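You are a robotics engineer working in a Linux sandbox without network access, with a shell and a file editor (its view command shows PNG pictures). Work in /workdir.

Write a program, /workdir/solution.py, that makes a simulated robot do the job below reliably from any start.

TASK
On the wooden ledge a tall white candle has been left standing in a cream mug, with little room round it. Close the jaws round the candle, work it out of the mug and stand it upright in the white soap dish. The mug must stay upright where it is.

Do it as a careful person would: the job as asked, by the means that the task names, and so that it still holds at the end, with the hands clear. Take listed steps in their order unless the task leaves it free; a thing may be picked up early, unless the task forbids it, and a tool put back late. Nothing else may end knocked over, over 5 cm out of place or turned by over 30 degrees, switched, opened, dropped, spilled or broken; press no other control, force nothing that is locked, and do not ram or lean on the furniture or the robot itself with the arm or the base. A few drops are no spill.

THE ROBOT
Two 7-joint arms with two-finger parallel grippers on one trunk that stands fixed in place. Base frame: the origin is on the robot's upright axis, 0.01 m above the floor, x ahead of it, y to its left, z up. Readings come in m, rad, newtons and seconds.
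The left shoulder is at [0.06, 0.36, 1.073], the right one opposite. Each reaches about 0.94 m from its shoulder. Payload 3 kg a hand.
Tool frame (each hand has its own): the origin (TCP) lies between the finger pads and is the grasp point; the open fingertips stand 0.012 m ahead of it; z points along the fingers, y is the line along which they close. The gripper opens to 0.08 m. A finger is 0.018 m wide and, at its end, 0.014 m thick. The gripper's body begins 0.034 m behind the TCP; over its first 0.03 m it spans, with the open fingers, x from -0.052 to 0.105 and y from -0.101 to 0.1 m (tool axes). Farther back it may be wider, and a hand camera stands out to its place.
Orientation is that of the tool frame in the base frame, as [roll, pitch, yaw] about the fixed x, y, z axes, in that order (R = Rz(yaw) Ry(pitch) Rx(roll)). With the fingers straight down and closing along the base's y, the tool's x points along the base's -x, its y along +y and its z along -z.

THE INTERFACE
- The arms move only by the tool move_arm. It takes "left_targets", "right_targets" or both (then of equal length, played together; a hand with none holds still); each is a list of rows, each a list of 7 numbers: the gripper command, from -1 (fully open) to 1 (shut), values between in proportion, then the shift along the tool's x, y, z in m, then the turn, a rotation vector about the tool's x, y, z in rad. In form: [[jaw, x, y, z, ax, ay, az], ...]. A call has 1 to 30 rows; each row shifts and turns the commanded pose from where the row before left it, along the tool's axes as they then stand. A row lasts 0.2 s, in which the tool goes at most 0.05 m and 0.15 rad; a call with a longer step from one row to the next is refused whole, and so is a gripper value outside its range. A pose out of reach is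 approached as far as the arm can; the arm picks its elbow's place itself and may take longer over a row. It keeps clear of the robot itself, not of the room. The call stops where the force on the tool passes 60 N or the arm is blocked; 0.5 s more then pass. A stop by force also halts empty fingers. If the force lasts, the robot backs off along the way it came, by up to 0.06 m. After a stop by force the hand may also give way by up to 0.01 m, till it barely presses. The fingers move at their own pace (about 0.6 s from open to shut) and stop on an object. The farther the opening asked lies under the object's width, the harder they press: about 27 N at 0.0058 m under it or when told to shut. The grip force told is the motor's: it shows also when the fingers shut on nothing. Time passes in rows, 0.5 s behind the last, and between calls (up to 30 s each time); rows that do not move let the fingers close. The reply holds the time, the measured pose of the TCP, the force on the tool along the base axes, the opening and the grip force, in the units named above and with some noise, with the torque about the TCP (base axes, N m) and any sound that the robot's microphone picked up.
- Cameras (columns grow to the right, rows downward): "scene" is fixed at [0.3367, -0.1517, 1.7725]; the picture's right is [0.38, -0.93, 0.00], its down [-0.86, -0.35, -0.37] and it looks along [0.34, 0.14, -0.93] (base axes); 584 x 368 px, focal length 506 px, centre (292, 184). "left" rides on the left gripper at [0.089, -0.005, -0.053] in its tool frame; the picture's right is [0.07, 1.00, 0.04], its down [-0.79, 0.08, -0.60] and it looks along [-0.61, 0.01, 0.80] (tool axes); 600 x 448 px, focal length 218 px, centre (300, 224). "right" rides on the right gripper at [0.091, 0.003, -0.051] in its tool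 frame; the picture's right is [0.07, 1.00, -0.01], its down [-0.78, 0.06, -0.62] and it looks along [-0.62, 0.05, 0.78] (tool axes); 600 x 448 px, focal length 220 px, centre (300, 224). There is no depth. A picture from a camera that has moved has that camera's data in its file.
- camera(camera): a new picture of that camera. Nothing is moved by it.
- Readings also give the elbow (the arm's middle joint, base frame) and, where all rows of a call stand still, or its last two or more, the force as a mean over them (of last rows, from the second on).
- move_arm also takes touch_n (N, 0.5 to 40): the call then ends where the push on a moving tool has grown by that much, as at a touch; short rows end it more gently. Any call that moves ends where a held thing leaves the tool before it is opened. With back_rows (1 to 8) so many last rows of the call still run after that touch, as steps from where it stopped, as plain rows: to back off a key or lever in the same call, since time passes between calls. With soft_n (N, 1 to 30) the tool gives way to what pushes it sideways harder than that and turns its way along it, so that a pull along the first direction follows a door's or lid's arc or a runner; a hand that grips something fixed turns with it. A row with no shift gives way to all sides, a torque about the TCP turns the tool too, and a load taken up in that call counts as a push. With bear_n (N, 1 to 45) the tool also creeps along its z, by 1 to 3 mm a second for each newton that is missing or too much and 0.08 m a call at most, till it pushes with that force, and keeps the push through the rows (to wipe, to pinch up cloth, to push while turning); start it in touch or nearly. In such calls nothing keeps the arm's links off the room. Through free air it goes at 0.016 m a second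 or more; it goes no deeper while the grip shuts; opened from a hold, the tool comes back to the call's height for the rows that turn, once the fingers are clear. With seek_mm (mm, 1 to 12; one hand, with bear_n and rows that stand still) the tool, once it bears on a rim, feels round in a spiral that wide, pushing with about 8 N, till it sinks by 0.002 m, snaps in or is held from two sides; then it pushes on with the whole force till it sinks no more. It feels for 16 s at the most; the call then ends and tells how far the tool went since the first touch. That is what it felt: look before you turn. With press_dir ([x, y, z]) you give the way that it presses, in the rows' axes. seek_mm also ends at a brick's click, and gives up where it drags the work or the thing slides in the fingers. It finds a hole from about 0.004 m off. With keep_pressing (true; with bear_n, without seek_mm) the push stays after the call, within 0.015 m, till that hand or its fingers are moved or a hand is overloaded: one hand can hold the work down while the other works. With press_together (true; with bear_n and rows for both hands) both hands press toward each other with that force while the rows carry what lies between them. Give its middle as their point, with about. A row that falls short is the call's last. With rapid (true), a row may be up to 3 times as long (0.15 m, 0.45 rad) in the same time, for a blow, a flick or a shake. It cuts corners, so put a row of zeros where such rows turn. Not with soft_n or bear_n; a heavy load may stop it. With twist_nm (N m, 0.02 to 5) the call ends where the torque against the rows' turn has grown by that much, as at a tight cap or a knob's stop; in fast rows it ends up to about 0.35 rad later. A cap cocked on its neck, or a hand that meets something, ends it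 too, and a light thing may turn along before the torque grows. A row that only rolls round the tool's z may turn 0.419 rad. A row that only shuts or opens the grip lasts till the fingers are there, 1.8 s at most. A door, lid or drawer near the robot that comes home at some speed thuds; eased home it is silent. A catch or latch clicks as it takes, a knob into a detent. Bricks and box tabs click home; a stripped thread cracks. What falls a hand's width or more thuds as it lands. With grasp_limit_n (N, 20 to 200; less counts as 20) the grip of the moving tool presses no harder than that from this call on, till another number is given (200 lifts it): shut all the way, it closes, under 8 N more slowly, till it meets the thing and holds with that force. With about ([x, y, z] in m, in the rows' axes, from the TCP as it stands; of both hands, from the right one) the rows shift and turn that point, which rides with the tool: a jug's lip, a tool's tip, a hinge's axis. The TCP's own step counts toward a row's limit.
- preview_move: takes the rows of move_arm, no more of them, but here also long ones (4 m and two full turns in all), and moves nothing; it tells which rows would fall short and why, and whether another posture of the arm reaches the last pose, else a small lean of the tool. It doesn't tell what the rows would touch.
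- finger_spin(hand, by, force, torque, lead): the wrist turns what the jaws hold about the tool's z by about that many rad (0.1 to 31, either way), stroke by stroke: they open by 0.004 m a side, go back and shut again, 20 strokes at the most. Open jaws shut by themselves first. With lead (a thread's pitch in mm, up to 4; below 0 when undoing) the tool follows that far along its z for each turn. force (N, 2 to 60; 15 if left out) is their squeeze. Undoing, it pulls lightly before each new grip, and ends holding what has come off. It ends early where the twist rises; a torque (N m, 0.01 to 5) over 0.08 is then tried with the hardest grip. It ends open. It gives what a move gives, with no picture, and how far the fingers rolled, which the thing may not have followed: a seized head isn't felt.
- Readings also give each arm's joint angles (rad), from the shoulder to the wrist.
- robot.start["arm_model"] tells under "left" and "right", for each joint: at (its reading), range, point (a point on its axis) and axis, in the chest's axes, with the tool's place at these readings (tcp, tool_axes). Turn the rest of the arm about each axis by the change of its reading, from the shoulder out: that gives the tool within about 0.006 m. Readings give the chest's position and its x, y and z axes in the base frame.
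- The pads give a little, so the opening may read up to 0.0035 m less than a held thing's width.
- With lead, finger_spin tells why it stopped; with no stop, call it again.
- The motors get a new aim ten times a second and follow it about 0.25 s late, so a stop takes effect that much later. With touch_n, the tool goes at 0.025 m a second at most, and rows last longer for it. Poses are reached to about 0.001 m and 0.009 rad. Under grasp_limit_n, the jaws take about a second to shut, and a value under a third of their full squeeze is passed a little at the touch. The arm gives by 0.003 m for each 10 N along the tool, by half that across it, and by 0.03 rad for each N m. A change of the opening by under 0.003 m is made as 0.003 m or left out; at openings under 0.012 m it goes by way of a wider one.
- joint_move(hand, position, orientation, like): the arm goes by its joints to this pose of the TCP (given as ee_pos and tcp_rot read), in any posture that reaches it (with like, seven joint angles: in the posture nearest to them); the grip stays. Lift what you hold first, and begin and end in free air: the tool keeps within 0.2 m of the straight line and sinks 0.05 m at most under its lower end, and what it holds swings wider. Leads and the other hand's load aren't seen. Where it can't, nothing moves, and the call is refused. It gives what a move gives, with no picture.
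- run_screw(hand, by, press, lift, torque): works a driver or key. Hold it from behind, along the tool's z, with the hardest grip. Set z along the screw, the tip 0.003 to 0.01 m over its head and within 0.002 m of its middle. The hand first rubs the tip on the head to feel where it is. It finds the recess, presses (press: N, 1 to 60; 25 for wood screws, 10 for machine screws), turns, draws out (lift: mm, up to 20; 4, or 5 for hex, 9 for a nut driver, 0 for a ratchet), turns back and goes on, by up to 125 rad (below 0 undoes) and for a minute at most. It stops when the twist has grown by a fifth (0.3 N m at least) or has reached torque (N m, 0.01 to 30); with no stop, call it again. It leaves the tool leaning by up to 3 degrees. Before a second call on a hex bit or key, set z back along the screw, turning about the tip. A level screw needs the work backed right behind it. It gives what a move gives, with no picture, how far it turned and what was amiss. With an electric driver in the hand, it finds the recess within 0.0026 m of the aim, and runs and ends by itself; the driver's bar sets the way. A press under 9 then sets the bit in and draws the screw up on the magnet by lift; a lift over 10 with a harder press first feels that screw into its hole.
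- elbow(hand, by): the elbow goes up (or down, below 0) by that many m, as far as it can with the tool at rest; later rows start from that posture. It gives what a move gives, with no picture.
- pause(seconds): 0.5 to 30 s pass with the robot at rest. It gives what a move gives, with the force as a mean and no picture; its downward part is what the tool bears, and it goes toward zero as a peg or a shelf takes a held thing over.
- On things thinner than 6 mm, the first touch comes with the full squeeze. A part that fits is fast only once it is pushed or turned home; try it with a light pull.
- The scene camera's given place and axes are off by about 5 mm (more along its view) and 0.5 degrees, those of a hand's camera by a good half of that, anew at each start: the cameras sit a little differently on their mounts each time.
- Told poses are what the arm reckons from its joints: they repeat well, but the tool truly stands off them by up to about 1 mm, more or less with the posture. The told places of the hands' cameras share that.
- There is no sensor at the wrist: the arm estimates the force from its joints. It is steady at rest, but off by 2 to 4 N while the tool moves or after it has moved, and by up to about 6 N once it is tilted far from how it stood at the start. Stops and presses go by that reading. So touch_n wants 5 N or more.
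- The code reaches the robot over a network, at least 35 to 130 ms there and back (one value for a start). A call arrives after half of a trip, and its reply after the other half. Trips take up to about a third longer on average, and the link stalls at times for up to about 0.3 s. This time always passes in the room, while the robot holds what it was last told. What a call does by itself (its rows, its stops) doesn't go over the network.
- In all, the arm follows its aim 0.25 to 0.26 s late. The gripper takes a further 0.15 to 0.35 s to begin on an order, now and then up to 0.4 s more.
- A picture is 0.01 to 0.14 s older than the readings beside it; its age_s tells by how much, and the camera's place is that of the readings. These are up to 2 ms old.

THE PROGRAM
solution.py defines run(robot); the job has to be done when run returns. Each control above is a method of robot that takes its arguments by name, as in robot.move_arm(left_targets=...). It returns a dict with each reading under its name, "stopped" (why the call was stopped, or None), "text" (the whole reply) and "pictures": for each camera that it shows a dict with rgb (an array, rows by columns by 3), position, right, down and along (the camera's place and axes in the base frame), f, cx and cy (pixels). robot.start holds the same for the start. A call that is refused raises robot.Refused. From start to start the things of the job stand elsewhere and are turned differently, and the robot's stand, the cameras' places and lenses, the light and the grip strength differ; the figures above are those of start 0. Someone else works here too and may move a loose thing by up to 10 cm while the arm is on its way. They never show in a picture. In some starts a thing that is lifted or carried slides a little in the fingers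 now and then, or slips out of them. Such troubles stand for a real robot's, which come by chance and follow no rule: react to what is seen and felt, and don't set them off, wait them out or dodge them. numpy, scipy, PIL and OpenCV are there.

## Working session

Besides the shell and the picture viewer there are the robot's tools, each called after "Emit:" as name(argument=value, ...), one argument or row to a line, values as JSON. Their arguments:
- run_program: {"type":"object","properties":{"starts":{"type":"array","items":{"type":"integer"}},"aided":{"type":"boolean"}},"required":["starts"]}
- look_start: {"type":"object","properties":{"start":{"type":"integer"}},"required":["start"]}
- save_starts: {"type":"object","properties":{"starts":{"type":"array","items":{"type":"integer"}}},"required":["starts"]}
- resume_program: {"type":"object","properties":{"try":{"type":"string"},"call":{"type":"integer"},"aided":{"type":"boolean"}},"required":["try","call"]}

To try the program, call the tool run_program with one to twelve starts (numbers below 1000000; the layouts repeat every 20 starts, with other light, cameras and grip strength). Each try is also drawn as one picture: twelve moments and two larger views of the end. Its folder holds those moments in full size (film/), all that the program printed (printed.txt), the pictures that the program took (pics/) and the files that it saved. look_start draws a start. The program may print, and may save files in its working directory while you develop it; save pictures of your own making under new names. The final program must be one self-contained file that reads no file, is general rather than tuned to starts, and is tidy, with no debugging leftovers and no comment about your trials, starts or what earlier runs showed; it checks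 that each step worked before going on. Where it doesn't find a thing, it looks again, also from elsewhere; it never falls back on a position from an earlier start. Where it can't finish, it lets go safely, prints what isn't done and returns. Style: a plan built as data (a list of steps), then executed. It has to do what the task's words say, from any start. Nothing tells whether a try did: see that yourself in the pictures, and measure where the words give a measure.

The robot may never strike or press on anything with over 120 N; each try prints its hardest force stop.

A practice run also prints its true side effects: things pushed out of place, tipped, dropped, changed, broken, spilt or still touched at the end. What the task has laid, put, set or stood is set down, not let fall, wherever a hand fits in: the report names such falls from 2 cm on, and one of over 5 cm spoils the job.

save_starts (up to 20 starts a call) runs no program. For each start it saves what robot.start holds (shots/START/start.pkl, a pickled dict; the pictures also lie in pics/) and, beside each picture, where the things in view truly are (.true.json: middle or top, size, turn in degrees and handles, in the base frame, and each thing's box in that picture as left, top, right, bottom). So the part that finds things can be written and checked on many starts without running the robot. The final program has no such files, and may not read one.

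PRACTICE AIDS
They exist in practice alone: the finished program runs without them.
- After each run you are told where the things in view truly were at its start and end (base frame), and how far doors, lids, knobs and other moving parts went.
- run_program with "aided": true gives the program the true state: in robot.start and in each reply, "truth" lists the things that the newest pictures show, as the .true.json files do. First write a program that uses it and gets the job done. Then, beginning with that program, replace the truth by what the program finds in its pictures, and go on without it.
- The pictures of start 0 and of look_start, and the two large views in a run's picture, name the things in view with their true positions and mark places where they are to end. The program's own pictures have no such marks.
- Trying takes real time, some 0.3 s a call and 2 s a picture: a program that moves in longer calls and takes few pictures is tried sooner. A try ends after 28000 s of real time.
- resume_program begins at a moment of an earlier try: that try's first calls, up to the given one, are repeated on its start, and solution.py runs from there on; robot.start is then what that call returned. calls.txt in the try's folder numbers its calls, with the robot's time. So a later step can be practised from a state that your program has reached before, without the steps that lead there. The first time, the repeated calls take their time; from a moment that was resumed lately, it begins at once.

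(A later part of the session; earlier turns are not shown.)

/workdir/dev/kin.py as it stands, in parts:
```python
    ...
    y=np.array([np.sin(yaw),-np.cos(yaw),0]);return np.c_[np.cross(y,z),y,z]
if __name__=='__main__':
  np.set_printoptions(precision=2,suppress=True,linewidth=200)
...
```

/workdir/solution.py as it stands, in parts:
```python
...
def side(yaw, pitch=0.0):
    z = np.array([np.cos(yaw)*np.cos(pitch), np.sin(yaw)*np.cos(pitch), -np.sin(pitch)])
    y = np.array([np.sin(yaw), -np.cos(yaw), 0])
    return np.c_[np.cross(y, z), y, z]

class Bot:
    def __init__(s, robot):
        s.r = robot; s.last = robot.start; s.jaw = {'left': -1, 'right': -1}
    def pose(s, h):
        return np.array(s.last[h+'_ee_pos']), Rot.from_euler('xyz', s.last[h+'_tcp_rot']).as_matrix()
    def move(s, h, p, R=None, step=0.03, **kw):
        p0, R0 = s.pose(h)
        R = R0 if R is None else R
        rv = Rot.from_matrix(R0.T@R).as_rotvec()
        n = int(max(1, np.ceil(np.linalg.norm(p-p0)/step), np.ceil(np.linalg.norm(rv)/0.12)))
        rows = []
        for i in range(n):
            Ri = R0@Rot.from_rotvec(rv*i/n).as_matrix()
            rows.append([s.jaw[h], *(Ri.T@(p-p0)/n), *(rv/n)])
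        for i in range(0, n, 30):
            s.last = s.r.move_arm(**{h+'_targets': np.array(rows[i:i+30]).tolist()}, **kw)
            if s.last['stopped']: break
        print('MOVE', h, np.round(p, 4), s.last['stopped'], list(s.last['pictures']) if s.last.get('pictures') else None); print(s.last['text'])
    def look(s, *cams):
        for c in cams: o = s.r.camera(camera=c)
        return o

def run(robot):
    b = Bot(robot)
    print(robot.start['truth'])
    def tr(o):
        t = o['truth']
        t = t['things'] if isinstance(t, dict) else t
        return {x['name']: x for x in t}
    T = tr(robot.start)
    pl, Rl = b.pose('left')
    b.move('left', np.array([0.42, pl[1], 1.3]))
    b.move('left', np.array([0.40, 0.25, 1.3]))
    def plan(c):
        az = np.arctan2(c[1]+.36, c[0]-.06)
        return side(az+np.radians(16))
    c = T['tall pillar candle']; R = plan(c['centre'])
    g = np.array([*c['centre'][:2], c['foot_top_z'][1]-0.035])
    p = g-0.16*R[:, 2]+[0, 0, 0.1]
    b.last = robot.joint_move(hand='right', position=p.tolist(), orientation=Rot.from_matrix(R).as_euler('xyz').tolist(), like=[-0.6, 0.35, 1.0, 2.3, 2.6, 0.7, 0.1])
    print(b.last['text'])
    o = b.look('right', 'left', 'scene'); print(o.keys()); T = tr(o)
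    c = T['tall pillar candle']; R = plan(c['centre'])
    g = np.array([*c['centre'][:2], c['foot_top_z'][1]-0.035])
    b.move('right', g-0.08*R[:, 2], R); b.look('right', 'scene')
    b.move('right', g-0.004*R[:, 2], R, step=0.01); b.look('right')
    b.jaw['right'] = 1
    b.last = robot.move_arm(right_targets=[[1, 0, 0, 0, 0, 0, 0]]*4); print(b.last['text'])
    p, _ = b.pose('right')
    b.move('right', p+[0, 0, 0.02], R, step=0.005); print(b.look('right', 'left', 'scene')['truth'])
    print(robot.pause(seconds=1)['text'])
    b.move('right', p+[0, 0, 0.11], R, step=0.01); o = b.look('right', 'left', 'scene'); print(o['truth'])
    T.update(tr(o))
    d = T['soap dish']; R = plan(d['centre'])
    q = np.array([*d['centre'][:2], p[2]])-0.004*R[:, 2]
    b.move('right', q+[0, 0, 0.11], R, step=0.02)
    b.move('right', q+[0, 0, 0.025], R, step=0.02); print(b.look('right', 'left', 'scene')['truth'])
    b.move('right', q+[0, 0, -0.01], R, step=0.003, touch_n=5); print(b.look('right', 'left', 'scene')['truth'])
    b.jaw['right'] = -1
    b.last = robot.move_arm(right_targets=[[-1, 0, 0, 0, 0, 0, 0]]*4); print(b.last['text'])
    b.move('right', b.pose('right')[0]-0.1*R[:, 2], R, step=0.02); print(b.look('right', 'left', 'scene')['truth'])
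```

Emit:
run_program(
  starts=[0,4],
  aided=true,
)

```text
start 0: the program ran to its end; ended at 30 s after 35 calls; force stops 0; side effects: none; picture: runs/003_start0/film.png
truly, at the start (base frame, m): tall pillar candle middle [0.664, -0.021, 1.018], turned -20.0 degrees; soap dish middle [0.658, -0.145, 0.931], turned 122.0 degrees; mug middle [0.67, -0.004, 0.966], turned 70.0 degrees; toilet roll middle [0.634, 0.207, 1.146], turned -67.0 degrees; toilet roll middle [0.653, 0.224, 1.056], turned -17.0 degrees; air freshener can middle [0.738, 0.104, 1.063], turned 74.0 degrees; toilet roll middle [0.648, 0.235, 0.965], turned -57.0 degrees; white hand towel middle [0.582, 0.455, 1.307], its own corners [[0.513, 0.453, 1.146], [0.531, 0.444, 0.977], [0.605, 0.547, 1.295], [0.585, 0.451, 1.685]], 10% lying open
truly, at the end (base frame, m): tall pillar candle middle [0.658, -0.145, 1.015], turned -30.0 degrees; soap dish middle [0.658, -0.145, 0.931], turned 122.0 degrees; mug middle [0.67, -0.005, 0.966], turned 70.0 degrees; white hand towel middle [0.582, 0.455, 1.307], its own corners [[0.513, 0.453, 1.146], [0.531, 0.444, 0.977], [0.605, 0.547, 1.295], [0.585, 0.451, 1.685]], 10% lying open; toilet roll middle [0.634, 0.207, 1.146], turned -67.0 degrees; air freshener can middle [0.738, 0.104, 1.063], turned 74.0 degrees; toilet roll middle [0.653, 0.224, 1.056], turned -17.0 degrees; toilet roll middle [0.648, 0.235, 0.965], turned -57.0 degrees
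ht_grip_width: 0.08
right_grasp_force: 0.0
right_joint angles: [-0.068, 0.079, 0.34, 2.323, 2.677, 0.873, 0.283]
right_elbow: [0.1641, -0.339, 1.3819]
right joints allow a turn about the tool's z of: [1.745, -3.84]
chest position: [0.0001, -0.0001, 1.073]
chest axes: [[1.0, 0.0, 0.0], [0.0, 1.0, 0.0], [0.0, 0.0, 1.0]]
MOVE right [ 0.5732 -0.2054  1.071 ] None None
clock: 29.9
left_ee_pos: [0.4003, 0.2502, 1.3002]
left_tcp_rot: [3.141, 0.0, -3.141]
left_wrist_force: [-0.1, 0.8, -0.3]
left_torque: [-0.06, -0.24, -0.03]
left_grip_width: 0.08
left_grasp_force: 0.0
left_joint angles: [0.291, -0.576, 0.014, 2.037, 0.007, 1.682, 0.304]
left_elbow: [-0.0391, 0.3879, 1.3829]
right_ee_pos: [0.5725, -0.2056, 1.0712]
right_tcp_rot: [3.114, -1.571, 0.648]
right_wrist_force: [3.5, 2.9, 0.6]
right_torque: [-0.3, 0.24, 0.23]
right_grip_width: 0.08
right_grasp_force: 0.1
right_joint angles: [-0.106, -0.188, 0.283, 2.639, 2.594, 0.988, 0.382]
right_elbow: [0.081, -0.3389, 1.3979]
right joints allow a turn about the tool's z of: [1.745, -4.712]
chest position: [0.0001, 0.0, 1.073]
chest axes: [[1.0, 0.0, 0.0], [0.0, 1.0, -0.0001], [0.0, 0.0001, 1.0]]
[{'name': 'tall pillar candle', 'centre': [0.658, -0.145, 1.015], 'size': [0.057, 0.057, 0.181], 'yaw': -30.0, 'tilt': 0, 'foot_top_z': [0.924, 1.106]}, {'name': 'soap dish', 'centre': [0.658, -0.145, 0.931], 'size': [0.105, 0.074, 0.021], 'yaw': 122.0, 'tilt': 0, 'foot_top_z': [0.92, 0.941]}, {'name': 'mug', 'centre': [0.67, -0.005, 0.966], 'size': [0.111, 0.074, 0.091], 'yaw': 70.0, 'tilt': 0, 'foot_top_z': [0.92, 1.011], 'handles': [[0.688, 0.044, 0.973]]}, {'name': 'white hand towel', 'centre': [0.582, 0.455, 1.307], 'corners': [[0.605, 0.547, 1.295], [0.492, 0.391, 1.092], [0.596, 0.366, 1.19], [0.66, 0.516, 1.096]], 'top_z': 1.685, 'own_corners':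 [[0.513, 0.453, 1.146], [0.531, 0.444, 0.977], [0.605, 0.547, 1.295], [0.585, 0.451, 1.685]], 'lies_open': 0.1}, {'name': 'toilet roll', 'centre': [0.634, 0.207, 1.146], 'size': [0.104, 0.104, 0.09], 'yaw': -67.0, 'tilt': 0, 'foot_top_z': [1.101, 1.191]}, {'name': 'air freshener can', 'centre': [0.738, 0.104, 1.063], 'size': [0.058, 0.058, 0.285], 'yaw': 74.0, 'tilt': 0, 'foot_top_z': [0.92, 1.205]}, {'name': 'toilet roll', 'centre': [0.653, 0.224, 1.056], 'size': [0.104, 0.104, 0.09], 'yaw': -17.0, 'tilt': 0, 'foot_top_z': [1.011, 1.101]}, {'name': 'toilet roll', 'centre': [0.648, 0.235, 0.965], 'size': [0.104, 0.104, 0.09], 'yaw': -57.0, 'tilt': 0, 'foot_top_z': [0.92, 1.011]}]

start 4: the program ran to its end; ended at 31 s after 35 calls; force stops 0; side effects: none; picture: runs/003_start4/film.png
truly, at the start (base frame, m): tall pillar candle middle [0.764, -0.027, 1.032], turned -11.0 degrees; soap dish middle [0.796, -0.326, 0.938], turned -156.0 degrees; mug middle [0.767, -0.009, 0.976], turned 79.0 degrees; toilet roll middle [0.694, 0.182, 1.159], turned -99.0 degrees; toilet roll middle [0.719, 0.187, 1.066], turned -49.0 degrees; toilet roll middle [0.721, 0.2, 0.973], turned -89.0 degrees; air freshener can middle [0.811, 0.115, 1.066], turned 92.0 degrees
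truly, at the end (base frame, m): tall pillar candle middle [0.796, -0.326, 1.028], turned -30.0 degrees; soap dish middle [0.796, -0.326, 0.938], turned -156.0 degrees; mug middle [0.767, -0.009, 0.976], turned 79.0 degrees; beige face flannel middle [0.77, -0.537, 0.93], its own corners [[0.857, -0.632, 0.93], [0.865, -0.455, 0.93], [0.687, -0.446, 0.93], [0.68, -0.623, 0.93]], 100% lying open; toilet roll middle [0.694, 0.182, 1.159], turned -99.0 degrees; white hand towel middle [0.63, 0.552, 1.314], its own corners [[0.561, 0.545, 1.152], [0.58, 0.537, 0.983], [0.645, 0.645, 1.302], [0.633, 0.548, 1.692]], 10% lying open; toilet roll middle [0.719, 0.187, 1.066], turned -49.0 degrees
ght_grasp_force: 0.0
right_joint angles: [-0.326, 0.326, 0.347, 1.93, 2.63, 0.696, 0.29]
right_elbow: [0.235, -0.3901, 1.3471]
right joints allow a turn about the tool's z of: [2.967, -4.014]
chest position: [-0.0001, 0.0001, 1.0732]
chest axes: [[1.0, 0.0, 0.0], [0.0, 1.0, 0.0], [0.0, 0.0, 1.0]]
MOVE right [ 0.6965 -0.359   1.0912] None None
clock: 30.5
left_ee_pos: [0.4001, 0.2504, 1.2999]
left_tcp_rot: [-3.141, 0.0, -3.141]
left_wrist_force: [-0.4, 0.8, 0.5]
left_torque: [0.27, -0.34, -0.01]
left_grip_width: 0.08
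left_grasp_force: 0.1
left_joint angles: [0.319, -0.576, -0.005, 2.037, -0.002, 1.681, 0.314]
left_elbow: [-0.038, 0.3931, 1.3829]
right_ee_pos: [0.6962, -0.3592, 1.0911]
right_tcp_rot: [1.351, -1.571, 2.117]
right_wrist_force: [-1.0, 0.6, 1.8]
right_torque: [0.03, 0.23, 0.0]
right_grip_width: 0.08
right_grasp_force: 0.1
right_joint angles: [-0.396, 0.059, 0.319, 2.292, 2.592, 0.85, 0.363]
right_elbow: [0.1588, -0.374, 1.3841]
right joints allow a turn about the tool's z of: [1.571, -4.014]
chest position: [-0.0, 0.0001, 1.0732]
chest axes: [[1.0, 0.0, -0.0001], [0.0, 1.0, 0.0], [0.0001, 0.0, 1.0]]
[{'name': 'tall pillar candle', 'centre': [0.796, -0.326, 1.028], 'size': [0.062, 0.062, 0.195], 'yaw': -30.0, 'tilt': 0, 'foot_top_z': [0.931, 1.126]}, {'name': 'soap dish', 'centre': [0.796, -0.326, 0.938], 'size': [0.113, 0.08, 0.023], 'yaw': -156.0, 'tilt': 0, 'foot_top_z': [0.927, 0.949]}, {'name': 'mug', 'centre': [0.767, -0.009, 0.976], 'size': [0.119, 0.08, 0.097], 'yaw': 79.0, 'tilt': 0, 'foot_top_z': [0.927, 1.024], 'handles': [[0.777, 0.045, 0.984]]}, {'name': 'beige face flannel', 'centre': [0.77, -0.537, 0.93], 'corners': [[0.687, -0.446, 0.93], [0.68, -0.623, 0.93], [0.857, -0.632, 0.93], [0.865, -0.455, 0.93]], 'top_z': 0.932, 'own_corners': [[0.857, -0.632, 0.93], [0.865, -0.455, 0.93], [0.687, -0.446, 0.93], [0.68, -0.623, 0.93]], 'lies_open': 1.0}, {'name': 'toilet roll', 'centre': [0.694, 0.182, 1.159], 'size': [0.107, 0.107, 0.093], 'yaw': -99.0, 'tilt': 0, 'foot_top_z': [1.112, 1.205]}, {'name': 'white hand towel', 'centre': [0.63, 0.552, 1.314], 'corners': [[0.645, 0.645, 1.302], [0.545, 0.482, 1.099], [0.65, 0.465, 1.196], [0.702, 0.618, 1.103]], 'top_z': 1.692, 'own_corners': [[0.561, 0.545, 1.152], [0.58, 0.537, 0.983], [0.645, 0.645, 1.302], [0.633, 0.548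, 1.692]], 'lies_open': 0.1}, {'name': 'toilet roll', 'centre': [0.719, 0.187, 1.066], 'size': [0.107, 0.107, 0.093], 'yaw': -49.0, 'tilt': 0, 'foot_top_z': [1.02, 1.112]}]
```

View /workdir/runs/003_start0/film.png

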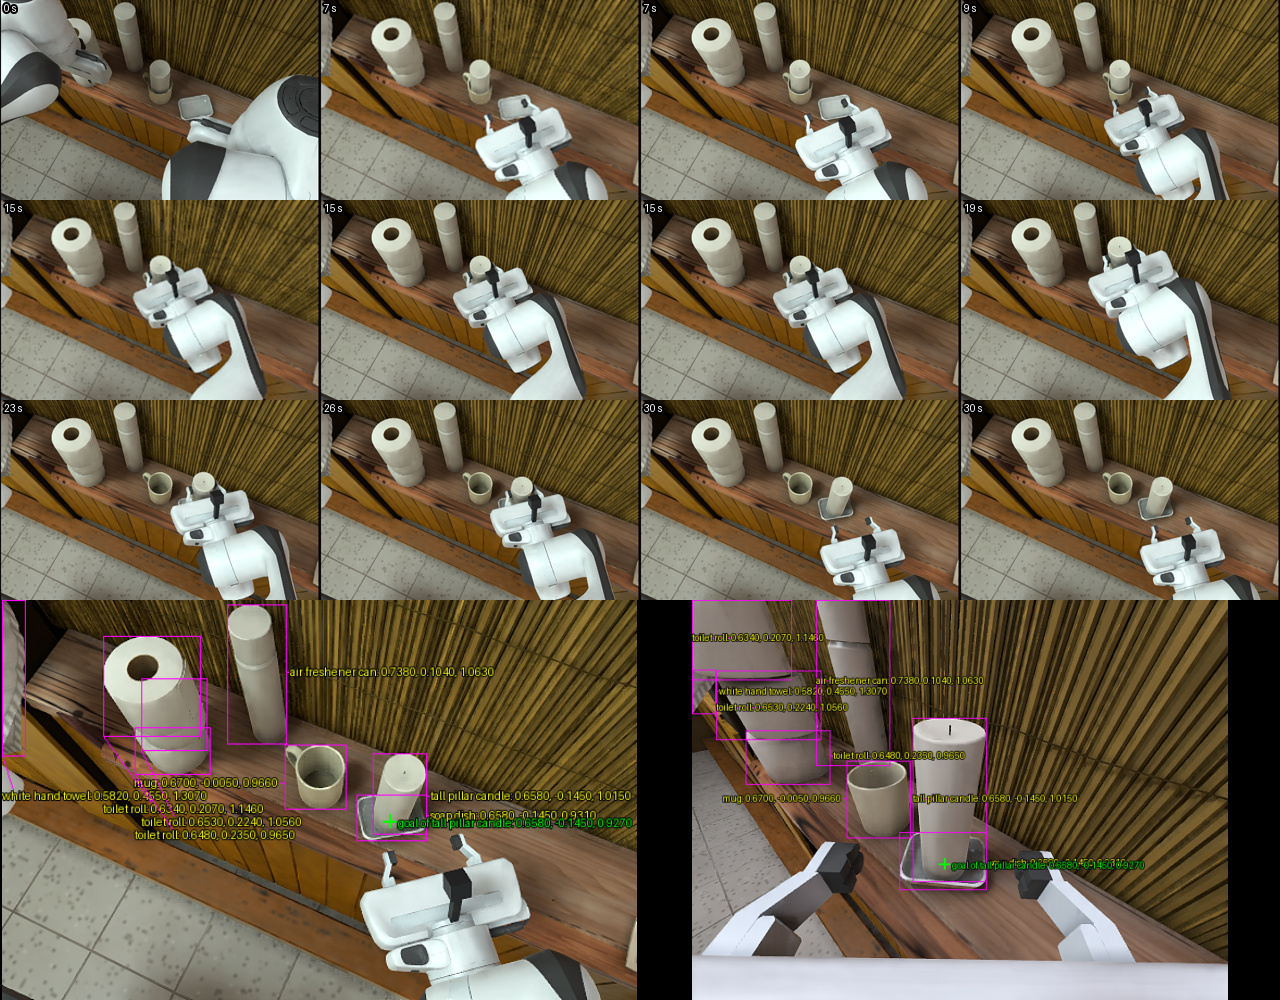

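```bash
cd /workdir && ls runs/003_start0 runs/003_start0/*/ && cat runs/003_start0/calls.txt | cut -c1-150 && grep -E "^(MOVE|clock|right_(ee|tcp|wrist|torque|grip|grasp)|sound|stopped)" runs/003_start0/printed.txt | paste -sd' ' | sed 's/clock/\nclock/g; s/right_//g' | cut -c1-260
```

```text
runs/003_start0:
calls.txt
film
film.png
pics
printed.txt
solution.py

runs/003_start0/film/:
00_0s.png
01_7s.png
02_7s.png
03_9s.png
04_15s.png
05_15s.png
06_15s.png
07_19s.png
08_23s.png
09_26s.png
10_30s.png
11_30s.png

runs/003_start0/pics/:
000_left.json
000_left.png
000_right.json
000_right.png
000_scene.json
000_scene.png
005_right.json
005_right.png
006_left.json
006_left.png
007_scene.json
007_scene.png
009_right.json
009_right.png
010_scene.json
010_scene.png
012_right.json
012_right.png
016_right.json
016_right.png
017_left.json
017_left.png
018_scene.json
018_scene.png
021_right.json
021_right.png
022_left.json
022_left.png
023_scene.json
023_scene.png
026_right.json
026_right.png
027_left.json
027_left.png
028_scene.json
028_scene.png
030_right.json
030_right.png
031_left.json
031_left.png
032_scene.json
032_scene.png
035_right.json
035_right.png
036_left.json
036_left.png
037_scene.json
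037_scene.png
1 1.8 s move_arm
2 3.1 s move_arm
3 7.2 s joint_move
4 7.2 s camera
5 7.3 s camera
6 7.4 s camera
7 9.0 s move_arm
8 9.0 s camera
9 9.1 s camera
10 11.3 s move_arm
11 11.4 s camera
12 13.2 s move_arm
13 14.8 s move_arm
14 14.8 s camera
15 14.9 s camera
16 15.0 s camera
17 16.6 s pause
18 19.0 s move_arm
19 19.0 s camera
20 19.1 s camera
21 19.2 s camera
22 21.2 s move_arm
23 22.8 s move_arm
24 22.8 s camera
25 22.9 s camera
26 23.1 s camera
27 26.1 s move_arm
28 26.2 s camera
29 26.3 s camera
30 26.4 s camera
31 28.1 s move_arm
32 29.9 s move_arm
33 30.0 s camera
34 30.1 s camera
35 30.2 s camera
MOVE left [0.42   0.1534 1.3   ] None None 
clock: 1.8 ee_pos: [0.4742, -0.254, 1.2517] tcp_rot: [-3.141, -0.001, -3.141] wrist_force: [0.1, 0.5, -0.1] torque: [-0.12, 0.09, 0.17] grip_width: 0.08 grasp_force: 0.0 MOVE left [0.4  0.25 1.3 ] None None 
clock: 3.1 ee_pos: [0.474, -0.2541, 1.2518] tcp_rot: [-3.141, -0.001, -3.141] wrist_force: [0.1, 0.9, -0.1] torque: [-0.3, 0.18, 0.26] grip_width: 0.08 grasp_force: 0.0 
clock: 7.2 ee_pos: [0.5513, -0.1348, 1.1732] tcp_rot: [2.562, -1.571, 1.37] wrist_force: [2.9, 4.1, -0.1] torque: [-0.06, -0.15, 0.29] grip_width: 0.08 grasp_force: 0.1 MOVE right [ 0.6077 -0.0779  1.074 ] None None 
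clock: 9.0 ee_pos: [0.6074, -0.0775, 1.0747] tcp_rot: [0.302, -1.569, -2.649] wrist_force: [2.4, 1.5, -0.1] torque: [-0.35, 0.02, 0.38] grip_width: 0.08 grasp_force: 0.2 MOVE right [ 0.6612 -0.0238  1.074 ] None None 
clock: 11.3 ee_pos: [0.6617, -0.0244, 1.0737] tcp_rot: [0.513, -1.571, -2.869] wrist_force: [1.7, 2.0, -0.4] torque: [-0.2, -0.03, 0.18] grip_width: 0.08 grasp_force: 0.0 
clock: 13.2 ee_pos: [0.6616, -0.0244, 1.0738] tcp_rot: [-2.492, -1.571, 0.136] wrist_force: [1.6, 2.1, -0.5] torque: [-0.21, -0.06, 0.17] grip_width: 0.0564 grasp_force: 27.5 MOVE right [ 0.6616 -0.0244  1.0938] None None 
clock: 14.8 ee_pos: [0.6624, -0.0247, 1.0939] tcp_rot: [-1.675, -1.571, -0.672] wrist_force: [2.9, 2.8, -3.3] torque: [-0.19, -0.01, 0.11] grip_width: 0.0564 grasp_force: 26.7 
clock: 16.6 ee_pos: [0.6623, -0.0246, 1.0937] tcp_rot: [1.297, -1.571, 2.639] wrist_force: [2.6, 2.8, -3.4] torque: [-0.16, 0.02, 0.1] grip_width: 0.0564 grasp_force: 27.4 MOVE right [ 0.6616 -0.0244  1.1838] None None 
clock: 19.0 ee_pos: [0.6613, -0.0234, 1.1842] tcp_rot: [1.44, -1.571, 2.487] wrist_force: [2.3, 2.1, -2.4] torque: [-0.16, 0.02, 0.19] grip_width: 0.0564 grasp_force: 27.2 MOVE right [ 0.6548 -0.1473  1.1838] None None 
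clock: 21.2 ee_pos: [0.6558, -0.1478, 1.1832] tcp_rot: [-2.309, -1.571, -0.201] wrist_force: [1.3, 1.7, -1.9] torque: [-0.31, 0.1, 0.19] grip_width: 0.0564 grasp_force: 26.5 MOVE right [ 0.6548 -0.1473  1.0988] None None 
clock: 22.8 ee_pos: [0.6543, -0.1475, 1.0985] tcp_rot: [0.836, -1.571, 2.927] wrist_force: [2.0, 2.2, -1.9] torque: [-0.22, 0.14, 0.12] grip_width: 0.0564 grasp_force: 27.2 MOVE right [ 0.6548 -0.1473  1.0638] stopped in row 12 (right hand): the force on the t
clock: 26.1 ee_pos: [0.6544, -0.1469, 1.071] tcp_rot: [2.49, -1.571, 1.288] wrist_force: [2.4, 2.3, -0.7] torque: [-0.44, 0.12, 0.08] grip_width: 0.0564 grasp_force: 27.0 stopped in row 12 (right hand): the force on the tool changed by as much as was asked; th
clock: 28.1 ee_pos: [0.6543, -0.1469, 1.071] tcp_rot: [-1.815, -1.571, -0.702] wrist_force: [2.2, 2.5, -0.1] torque: [-0.42, 0.19, 0.07] grip_width: 0.08 grasp_force: 0.0 MOVE right [ 0.5732 -0.2054  1.071 ] None None 
clock: 29.9 ee_pos: [0.5725, -0.2056, 1.0712] tcp_rot: [3.114, -1.571, 0.648] wrist_force: [3.5, 2.9, 0.6] torque: [-0.3, 0.24, 0.23] grip_width: 0.08 grasp_force: 0.1
```

```bash
cd /workdir && cat > dev/grid.py <<'E'
import sys, cv2, numpy as np
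def grid(ims,out,cols=3,w=600,h=448):
    T=[]
    for im in ims:
        if isinstance(im,str):
            n=im; im=cv2.imread(im); cv2.putText(im,n.replace('runs/','').replace('/pics',''),(5,15),0,0.5,(0,255,255),1)
        k=min(w/im.shape[1],h/im.shape[0]); 
        if k!=1: im=cv2.resize(im,None,fx=k,fy=k,interpolation=cv2.INTER_AREA if k<1 else cv2.INTER_CUBIC)
        t=np.zeros((h,w,3),np.uint8);t[:im.shape[0],:im.shape[1]]=im[:h,:w];T.append(t)
    while len(T)%cols:T.append(T[0]*0)
    cv2.imwrite(out,np.vstack([np.hstack(T[i:i+cols]) for i in range(0,len(T),cols)]))
if __name__=='__main__':
    grid(sys.argv[2:],'dev/g.png',int(sys.argv[1]))
E
python3 dev/grid.py 3 runs/003_start4/pics/{005_right,009_right,012_right,021_right,026_right,027_left}.png
```

```text
[ WARN:0@0.041] global loadsave.cpp:275 findDecoder imread_('runs/003_start4/pics/026_right.png'): can't open/read file: check file path/integrity
Traceback (most recent call last):
  File "/workdir/dev/grid.py", line 13, in <module>
    grid(sys.argv[2:],'dev/g.png',int(sys.argv[1]))
    ~~~~^^^^^^^^^^^^^^^^^^^^^^^^^^^^^^^^^^^^^^^^^^^
  File "/workdir/dev/grid.py", line 7, in grid
    k=min(w/im.shape[1],h/im.shape[0]);
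            ^^^^^^^^
AttributeError: 'NoneType' object has no attribute 'shape'
```

View /workdir/dev/g.png

```text
The path /workdir/dev/g.png does not exist. Please provide a valid path.
```

```bash
cd /workdir && ls runs/003_start4/pics/*.png | tr '\n' ' '; python3 dev/grid.py 3 $(ls runs/003_start4/pics/*right.png | sed -n '2,4p;6,7p') $(ls runs/003_start4/pics/*left.png | sed -n '5p')
```

```text
runs/003_start4/pics/000_left.png runs/003_start4/pics/000_right.png runs/003_start4/pics/000_scene.png runs/003_start4/pics/005_right.png runs/003_start4/pics/006_left.png runs/003_start4/pics/007_scene.png runs/003_start4/pics/009_right.png runs/003_start4/pics/010_scene.png runs/003_start4/pics/012_right.png runs/003_start4/pics/016_right.png runs/003_start4/pics/017_left.png runs/003_start4/pics/018_scene.png runs/003_start4/pics/021_right.png runs/003_start4/pics/022_left.png runs/003_start4/pics/023_scene.png runs/003_start4/pics/027_right.png runs/003_start4/pics/028_left.png runs/003_start4/pics/029_scene.png runs/003_start4/pics/031_right.png runs/003_start4/pics/032_left.png runs/003_start4/pics/033_scene.png runs/003_start4/pics/036_right.png runs/003_start4/pics/037_left.png runs/003_start4/pics/038_scene.png 
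```

View /workdir/dev/g.png

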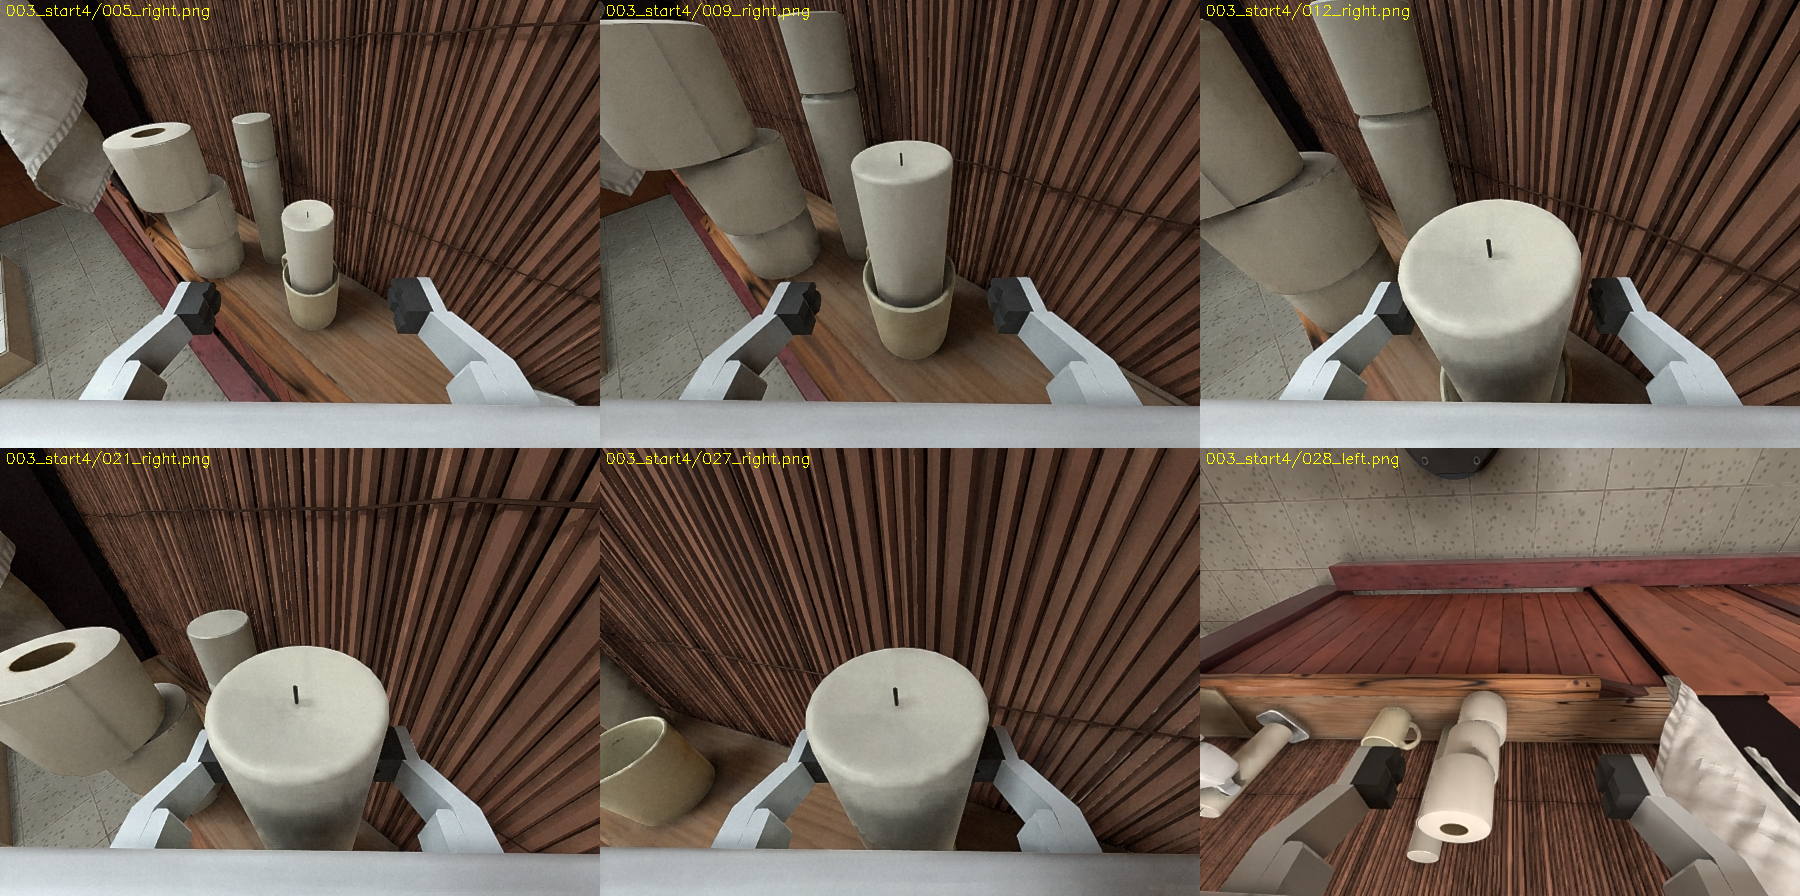

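```bash
cd /workdir && python3 - <<'E'
s=open('solution.py').read()
s=s.replace("""        print('MOVE', h, np.round(p, 4), s.last['stopped'], list(s.last['pictures']) if s.last.get('pictures') else None); print(s.last['text'])""","        s.log(h)")
s=s.replace("    def look(s, *cams):","""    def log(s, h):
        o = s.last; T = {x['name']: x for x in o['truth']}
        extra = {k: v for k, v in o.items() if not k.startswith(('left', 'right', 'chest', 'text', 'truth', 'clock', 'pictures', 'stopped'))}
        s.lines.append(f"{o['clock']} {h[0]} {o['right_ee_pos']} F{o['right_wrist_force'][2]} w{o['right_grip_width']} g{o['right_grasp_force']} " + ' '.join(f"{n[:1]}{T[n]['centre']}t{T[n]['tilt']}" for n in ['tall pillar candle', 'mug', 'soap dish'] if n in T) + f" {o['stopped'] or ''} {extra or ''}")
        open('log.txt', 'w').write('\\n'.join(s.lines)+'\\n')
    def look(s, *cams):""").replace("s.r = robot;","s.lines = []; s.r = robot;")
s=s[:s.index('def run')]+'''def run(robot):
    b = Bot(robot)
    def tr(o): return {x['name']: x for x in o['truth']}
    T = tr(robot.start)
    pl, Rl = b.pose('left')
    b.move('left', np.array([0.42, pl[1], 1.3]))
    b.move('left', np.array([0.40, 0.25, 1.3]))
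    def plan(c):
        az = np.arctan2(c[1]+.36, c[0]-.06)
        return side(az+np.radians(16))
    def aim():
        T.update(tr(b.last))
        c = T['tall pillar candle']
        return np.array([*c['centre'][:2], c['foot_top_z'][1]-0.035]), plan(c['centre'])
    g, R = aim()
    p = g-0.16*R[:, 2]+[0, 0, 0.1]
    b.last = robot.joint_move(hand='right', position=p.tolist(), orientation=Rot.from_matrix(R).as_euler('xyz').tolist(), like=[-0.6, 0.35, 1.0, 2.3, 2.6, 0.7, 0.1]); b.log('j')
    g, R = aim()
    b.move('right', g-0.10*R[:, 2], R)
    g, R = aim()
    b.move('right', g-0.06*R[:, 2], R)
    g, R = aim()
    b.move('right', g-0.055*R[:, 2], R)
    b.move('right', g-0.004*R[:, 2], R, step=0.01)
    b.jaw['right'] = 1
    b.last = robot.move_arm(right_targets=[[1, 0, 0, 0, 0, 0, 0]]*4); b.log('g')
    p, _ = b.pose('right')
    b.move('right', p+[0, 0, 0.02], R, step=0.005)
    b.move('right', p+[0, 0, 0.06], R, step=0.01)
    b.move('right', p+[0, 0, 0.12], R, step=0.01)
    T.update(tr(b.last))
    d = T['soap dish']; R = plan(d['centre'])
    q = np.array([*d['centre'][:2], p[2]])-0.004*R[:, 2]
    b.move('right', (p+q)/2+[0, 0, 0.12], step=0.02)
    b.move('right', q+[0, 0, 0.12], R, step=0.02)
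    T.update(tr(b.last))
    d = T['soap dish']; R = plan(d['centre'])
    q = np.array([*d['centre'][:2], p[2]])-0.004*R[:, 2]
    b.move('right', q+[0, 0, 0.05], R, step=0.02)
    b.move('right', q+[0, 0, -0.01], R, step=0.003, touch_n=5)
    b.jaw['right'] = -1
    b.last = robot.move_arm(right_targets=[[-1, 0, 0, 0, 0, 0, 0]]*4); b.log('o')
    b.move('right', b.pose('right')[0]-0.1*R[:, 2], R, step=0.02)
'''
open('solution.py','w').write(s)
E
```

```text
(no output)
```

Emit:
run_program(
  starts=[1,2,3,5,6,7,8,9],
  aided=true,
)

```text
start 1: the program ran to its end; ended at 33 s after 17 calls; force stops 0; side effects: none; picture: runs/004_start1/film.png
truly, at the start (base frame, m): tall pillar candle middle [0.708, 0.073, 1.039], turned -3.0 degrees; soap dish middle [0.705, -0.298, 0.946], turned 26.0 degrees; mug middle [0.709, 0.091, 0.983], turned 87.0 degrees; toilet roll middle [0.658, 0.223, 1.174], turned -57.0 degrees; toilet roll middle [0.674, 0.244, 1.079], turned -7.0 degrees; air freshener can middle [0.778, 0.242, 1.07], turned 62.0 degrees; toilet roll middle [0.666, 0.255, 0.983], turned -47.0 degrees; beige face flannel middle [0.732, -0.505, 0.938], its own corners [[0.82, -0.599, 0.938], [0.826, -0.422, 0.938], [0.649, -0.414, 0.938], [0.642, -0.591, 0.938]], 100% lying open
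truly, at the end (base frame, m): tall pillar candle middle [0.704, -0.298, 1.036], turned -26.0 degrees; soap dish middle [0.706, -0.297, 0.946], turned 26.0 degrees; mug middle [0.709, 0.091, 0.983], turned 87.0 degrees; beige face flannel middle [0.732, -0.505, 0.938], its own corners [[0.82, -0.599, 0.938], [0.826, -0.422, 0.938], [0.649, -0.414, 0.938], [0.642, -0.591, 0.938]], 100% lying open; toilet roll middle [0.658, 0.223, 1.174], turned -57.0 degrees; toilet roll middle [0.674, 0.244, 1.079], turned -7.0 degrees; toilet roll middle [0.666, 0.255, 0.983], turned -47.0 degrees; air freshener can middle [0.778, 0.242, 1.07], turned 62.0 degrees
<frozen runpy>:88: UserWarning: Gimbal lock detected. Setting third angle to zero since it is not possible to uniquely determine all angles.

start 2: the program ran to its end; ended at 35 s after 17 calls; force stops 0; side effects: none; picture: runs/004_start2/film.png
truly, at the start (base frame, m): tall pillar candle middle [0.762, 0.065, 1.023], turned 9.0 degrees; soap dish middle [0.735, -0.162, 0.933], turned 79.0 degrees; mug middle [0.759, 0.082, 0.969], turned 99.0 degrees; toilet roll middle [0.669, 0.274, 1.161], turned -96.0 degrees; toilet roll middle [0.695, 0.279, 1.065], turned -46.0 degrees; toilet roll middle [0.697, 0.293, 0.969], turned -86.0 degrees; air freshener can middle [0.802, 0.187, 1.061], turned 43.0 degrees; beige face flannel middle [0.757, -0.513, 0.924], its own corners [[0.844, -0.607, 0.925], [0.851, -0.43, 0.925], [0.674, -0.422, 0.925], [0.666, -0.598, 0.925]], 100% lying open; white hand towel middle [0.62, 0.577, 1.309], its own corners [[0.552, 0.57, 1.147], [0.571, 0.562, 0.978], [0.636, 0.67, 1.296], [0.624, 0.573, 1.686]], 10% lying open
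truly, at the end (base frame, m): tall pillar candle middle [0.736, -0.163, 1.021], turned -6.0 degrees; soap dish middle [0.736, -0.161, 0.933], turned 79.0 degrees; mug middle [0.759, 0.082, 0.969], turned 99.0 degrees; toilet roll middle [0.669, 0.274, 1.161], turned -96.0 degrees; beige face flannel middle [0.757, -0.513, 0.924], its own corners [[0.844, -0.607, 0.925], [0.851, -0.43, 0.925], [0.674, -0.422, 0.925], [0.666, -0.598, 0.925]], 100% lying open; toilet roll middle [0.695, 0.279, 1.065], turned -46.0 degrees; white hand towel middle [0.62, 0.577, 1.309], its own corners [[0.552, 0.57, 1.147], [0.571, 0.562, 0.978], [0.636, 0.67, 1.296], [0.624, 0.573, 1.686]], 10% lying open; air freshener can middle [0.802, 0.187, 1.061], turned 43.0 degrees; toilet roll middle [0.697, 0.293, 0.969], turned -86.0 degrees
<frozen runpy>:88: UserWarning: Gimbal lock detected. Setting third angle to zero since it is not possible to uniquely determine all angles.

start 3: the program ran to its end; ended at 33 s after 17 calls; force stops 0; side effects: none; picture: runs/004_start3/film.png
truly, at the start (base frame, m): tall pillar candle middle [0.713, -0.113, 1.038], turned -23.0 degrees; soap dish middle [0.68, -0.412, 0.946], turned 72.0 degrees; mug middle [0.72, -0.097, 0.983], turned 67.0 degrees; toilet roll middle [0.702, 0.099, 1.175], turned -69.0 degrees; toilet roll middle [0.722, 0.116, 1.079], turned -19.0 degrees; air freshener can middle [0.777, 0.006, 1.07], turned 110.0 degrees; toilet roll middle [0.717, 0.129, 0.983], turned -59.0 degrees; beige face flannel middle [0.688, -0.59, 0.937], its own corners [[0.766, -0.692, 0.938], [0.789, -0.516, 0.938], [0.614, -0.492, 0.938], [0.59, -0.667, 0.938]], 100% lying open
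truly, at the end (base frame, m): tall pillar candle middle [0.68, -0.412, 1.035], turned -48.0 degrees; soap dish middle [0.68, -0.412, 0.946], turned 72.0 degrees; mug middle [0.72, -0.097, 0.983], turned 67.0 degrees; beige face flannel middle [0.688, -0.59, 0.937], its own corners [[0.766, -0.692, 0.938], [0.789, -0.516, 0.938], [0.614, -0.492, 0.938], [0.59, -0.667, 0.938]], 100% lying open; toilet roll middle [0.702, 0.099, 1.175], turned -69.0 degrees; toilet roll middle [0.722, 0.116, 1.079], turned -19.0 degrees
<frozen runpy>:88: UserWarning: Gimbal lock detected. Setting third angle to zero since it is not possible to uniquely determine all angles.

start 5: the program ran to its end; ended at 28 s after 17 calls; force stops 0; side effects: none; picture: runs/004_start5/film.png
truly, at the start (base frame, m): tall pillar candle middle [0.709, 0.094, 1.031], turned -8.0 degrees; soap dish middle [0.712, -0.065, 0.946], turned -75.0 degrees; mug middle [0.711, 0.111, 0.98], turned 82.0 degrees; toilet roll middle [0.614, 0.323, 1.17], turned -118.0 degrees; toilet roll middle [0.639, 0.319, 1.076], turned -68.0 degrees; air freshener can middle [0.758, 0.228, 1.078], turned 25.0 degrees; toilet roll middle [0.646, 0.331, 0.982], turned -108.0 degrees
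truly, at the end (base frame, m): tall pillar candle middle [0.712, -0.066, 1.028], turned -16.0 degrees; soap dish middle [0.711, -0.065, 0.946], turned -75.0 degrees; mug middle [0.711, 0.111, 0.98], turned 82.0 degrees; toilet roll middle [0.614, 0.323, 1.17], turned -118.0 degrees; toilet roll middle [0.639, 0.319, 1.076], turned -68.0 degrees; white hand towel middle [0.564, 0.577, 1.322], its own corners [[0.495, 0.568, 1.161], [0.515, 0.561, 0.992], [0.578, 0.67, 1.31], [0.568, 0.573, 1.7]], 10% lying open; air freshener can middle [0.758, 0.228, 1.078], turned 25.0 degrees; toilet roll middle [0.646, 0.331, 0.982], turned -108.0 degrees
<frozen runpy>:88: UserWarning: Gimbal lock detected. Setting third angle to zero since it is not possible to uniquely determine all angles.

start 6: the program ran to its end; ended at 35 s after 17 calls; force stops 0; side effects: none; picture: runs/004_start6/film.png
truly, at the start (base frame, m): tall pillar candle middle [0.722, -0.035, 1.029], turned 13.0 degrees; soap dish middle [0.663, -0.396, 0.932], turned -89.0 degrees; mug middle [0.717, -0.016, 0.971], turned 103.0 degrees; toilet roll middle [0.697, 0.183, 1.147], turned -74.0 degrees; air freshener can middle [0.783, 0.069, 1.062], turned -2.0 degrees; toilet roll middle [0.717, 0.198, 1.056], turned -24.0 degrees; toilet roll middle [0.714, 0.21, 0.966], turned -64.0 degrees; beige face flannel middle [0.668, -0.59, 0.923], its own corners [[0.746, -0.692, 0.923], [0.77, -0.516, 0.923], [0.594, -0.491, 0.923], [0.57, -0.666, 0.923]], 100% lying open
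truly, at the end (base frame, m): tall pillar candle middle [0.663, -0.395, 1.026], turned -16.0 degrees; soap dish middle [0.664, -0.396, 0.932], turned -89.0 degrees; mug middle [0.717, -0.016, 0.971], turned 103.0 degrees; beige face flannel middle [0.668, -0.59, 0.923], its own corners [[0.746, -0.692, 0.923], [0.77, -0.516, 0.923], [0.594, -0.491, 0.923], [0.57, -0.666, 0.923]], 100% lying open; toilet roll middle [0.697, 0.183, 1.147], turned -74.0 degrees; toilet roll middle [0.717, 0.198, 1.056], turned -24.0 degrees
<frozen runpy>:88: UserWarning: Gimbal lock detected. Setting third angle to zero since it is not possible to uniquely determine all angles.

start 7: the program ran to its end; ended at 33 s after 17 calls; force stops 0; side effects: none; picture: runs/004_start7/film.png
truly, at the start (base frame, m): tall pillar candle middle [0.724, -0.015, 1.035], turned 6.0 degrees; soap dish middle [0.697, -0.329, 0.949], turned 87.0 degrees; mug middle [0.723, 0.002, 0.984], turned 96.0 degrees; toilet roll middle [0.703, 0.198, 1.166], turned -113.0 degrees; toilet roll middle [0.728, 0.197, 1.075], turned -63.0 degrees; air freshener can middle [0.786, 0.088, 1.079], turned 17.0 degrees; toilet roll middle [0.733, 0.209, 0.984], turned -103.0 degrees; beige face flannel middle [0.688, -0.602, 0.942], its own corners [[0.768, -0.702, 0.942], [0.789, -0.527, 0.942], [0.613, -0.504, 0.942], [0.592, -0.68, 0.942]], 100% lying open
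truly, at the end (base frame, m): tall pillar candle middle [0.699, -0.329, 1.032], turned -23.0 degrees; soap dish middle [0.698, -0.329, 0.949], turned 86.0 degrees; mug middle [0.723, 0.001, 0.984], turned 95.0 degrees; beige face flannel middle [0.688, -0.602, 0.942], its own corners [[0.768, -0.702, 0.942], [0.789, -0.527, 0.942], [0.613, -0.504, 0.942], [0.592, -0.68, 0.942]], 100% lying open; toilet roll middle [0.703, 0.198, 1.166], turned -113.0 degrees; toilet roll middle [0.728, 0.197, 1.075], turned -63.0 degrees
<frozen runpy>:88: UserWarning: Gimbal lock detected. Setting third angle to zero since it is not possible to uniquely determine all angles.

start 8: the program ran to its end; ended at 33 s after 17 calls; force stops 0; side effects: none; picture: runs/004_start8/film.png
truly, at the start (base frame, m): tall pillar candle middle [0.757, -0.027, 1.036], turned 13.0 degrees; soap dish middle [0.687, -0.235, 0.948], turned 60.0 degrees; mug middle [0.753, -0.01, 0.984], turned 103.0 degrees; toilet roll middle [0.7, 0.232, 1.172], turned -126.0 degrees; toilet roll middle [0.725, 0.225, 1.078], turned -76.0 degrees; air freshener can middle [0.81, 0.106, 1.082], turned 66.0 degrees; toilet roll middle [0.733, 0.236, 0.985], turned -116.0 degrees; white hand towel middle [0.679, 0.488, 1.325], its own corners [[0.61, 0.489, 1.163], [0.628, 0.479, 0.994], [0.706, 0.578, 1.312], [0.682, 0.483, 1.702]], 10% lying open; beige face flannel middle [0.678, -0.611, 0.941], its own corners [[0.753, -0.716, 0.941], [0.782, -0.541, 0.941], [0.608, -0.51, 0.941], [0.578, -0.684, 0.941]], 100% lying open
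truly, at the end (base frame, m): tall pillar candle middle [0.689, -0.235, 1.033], turned -1.0 degrees; soap dish middle [0.688, -0.235, 0.948], turned 60.0 degrees; mug middle [0.753, -0.01, 0.984], turned 103.0 degrees; toilet roll middle [0.7, 0.232, 1.172], turned -126.0 degrees; white hand towel middle [0.679, 0.488, 1.325], its own corners [[0.61, 0.489, 1.163], [0.628, 0.479, 0.994], [0.706, 0.578, 1.312], [0.682, 0.483, 1.702]], 10% lying open; beige face flannel middle [0.678, -0.611, 0.941], its own corners [[0.753, -0.716, 0.941], [0.782, -0.541, 0.941], [0.608, -0.51, 0.941], [0.578, -0.684, 0.941]], 100% lying open; toilet roll middle [0.725, 0.225, 1.078], turned -76.0 degrees; air freshener can middle [0.81, 0.106, 1.082], turned 66.0 degrees
<frozen runpy>:88: UserWarning: Gimbal lock detected. Setting third angle to zero since it is not possible to uniquely determine all angles.

start 9: the program ran to its end; ended at 31 s after 17 calls; force stops 0; side effects: none; picture: runs/004_start9/film.png
truly, at the start (base frame, m): tall pillar candle middle [0.652, -0.034, 1.04], turned -18.0 degrees; soap dish middle [0.665, -0.273, 0.943], turned -163.0 degrees; mug middle [0.658, -0.016, 0.982], turned 72.0 degrees; toilet roll middle [0.635, 0.207, 1.17], turned -65.0 degrees; toilet roll middle [0.654, 0.225, 1.075], turned -15.0 degrees; air freshener can middle [0.716, 0.115, 1.076], turned 90.0 degrees; toilet roll middle [0.649, 0.237, 0.979], turned -55.0 degrees; beige face flannel middle [0.669, -0.556, 0.935], its own corners [[0.756, -0.651, 0.935], [0.765, -0.474, 0.935], [0.587, -0.464, 0.935], [0.579, -0.641, 0.935]], 100% lying open
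truly, at the end (base frame, m): tall pillar candle middle [0.664, -0.273, 1.037], turned -39.0 degrees; soap dish middle [0.666, -0.273, 0.943], turned -163.0 degrees; mug middle [0.658, -0.016, 0.982], turned 72.0 degrees; toilet roll middle [0.635, 0.207, 1.17], turned -65.0 degrees; beige face flannel middle [0.669, -0.556, 0.935], its own corners [[0.756, -0.651, 0.935], [0.765, -0.474, 0.935], [0.587, -0.464, 0.935], [0.579, -0.641, 0.935]], 100% lying open; toilet roll middle [0.654, 0.225, 1.075], turned -15.0 degrees; toilet roll middle [0.649, 0.237, 0.979], turned -55.0 degrees; air freshener can middle [0.716, 0.115, 1.076], turned 90.0 degrees
<frozen runpy>:88: UserWarning: Gimbal lock detected. Setting third angle to zero since it is not possible to uniquely determine all angles.
```

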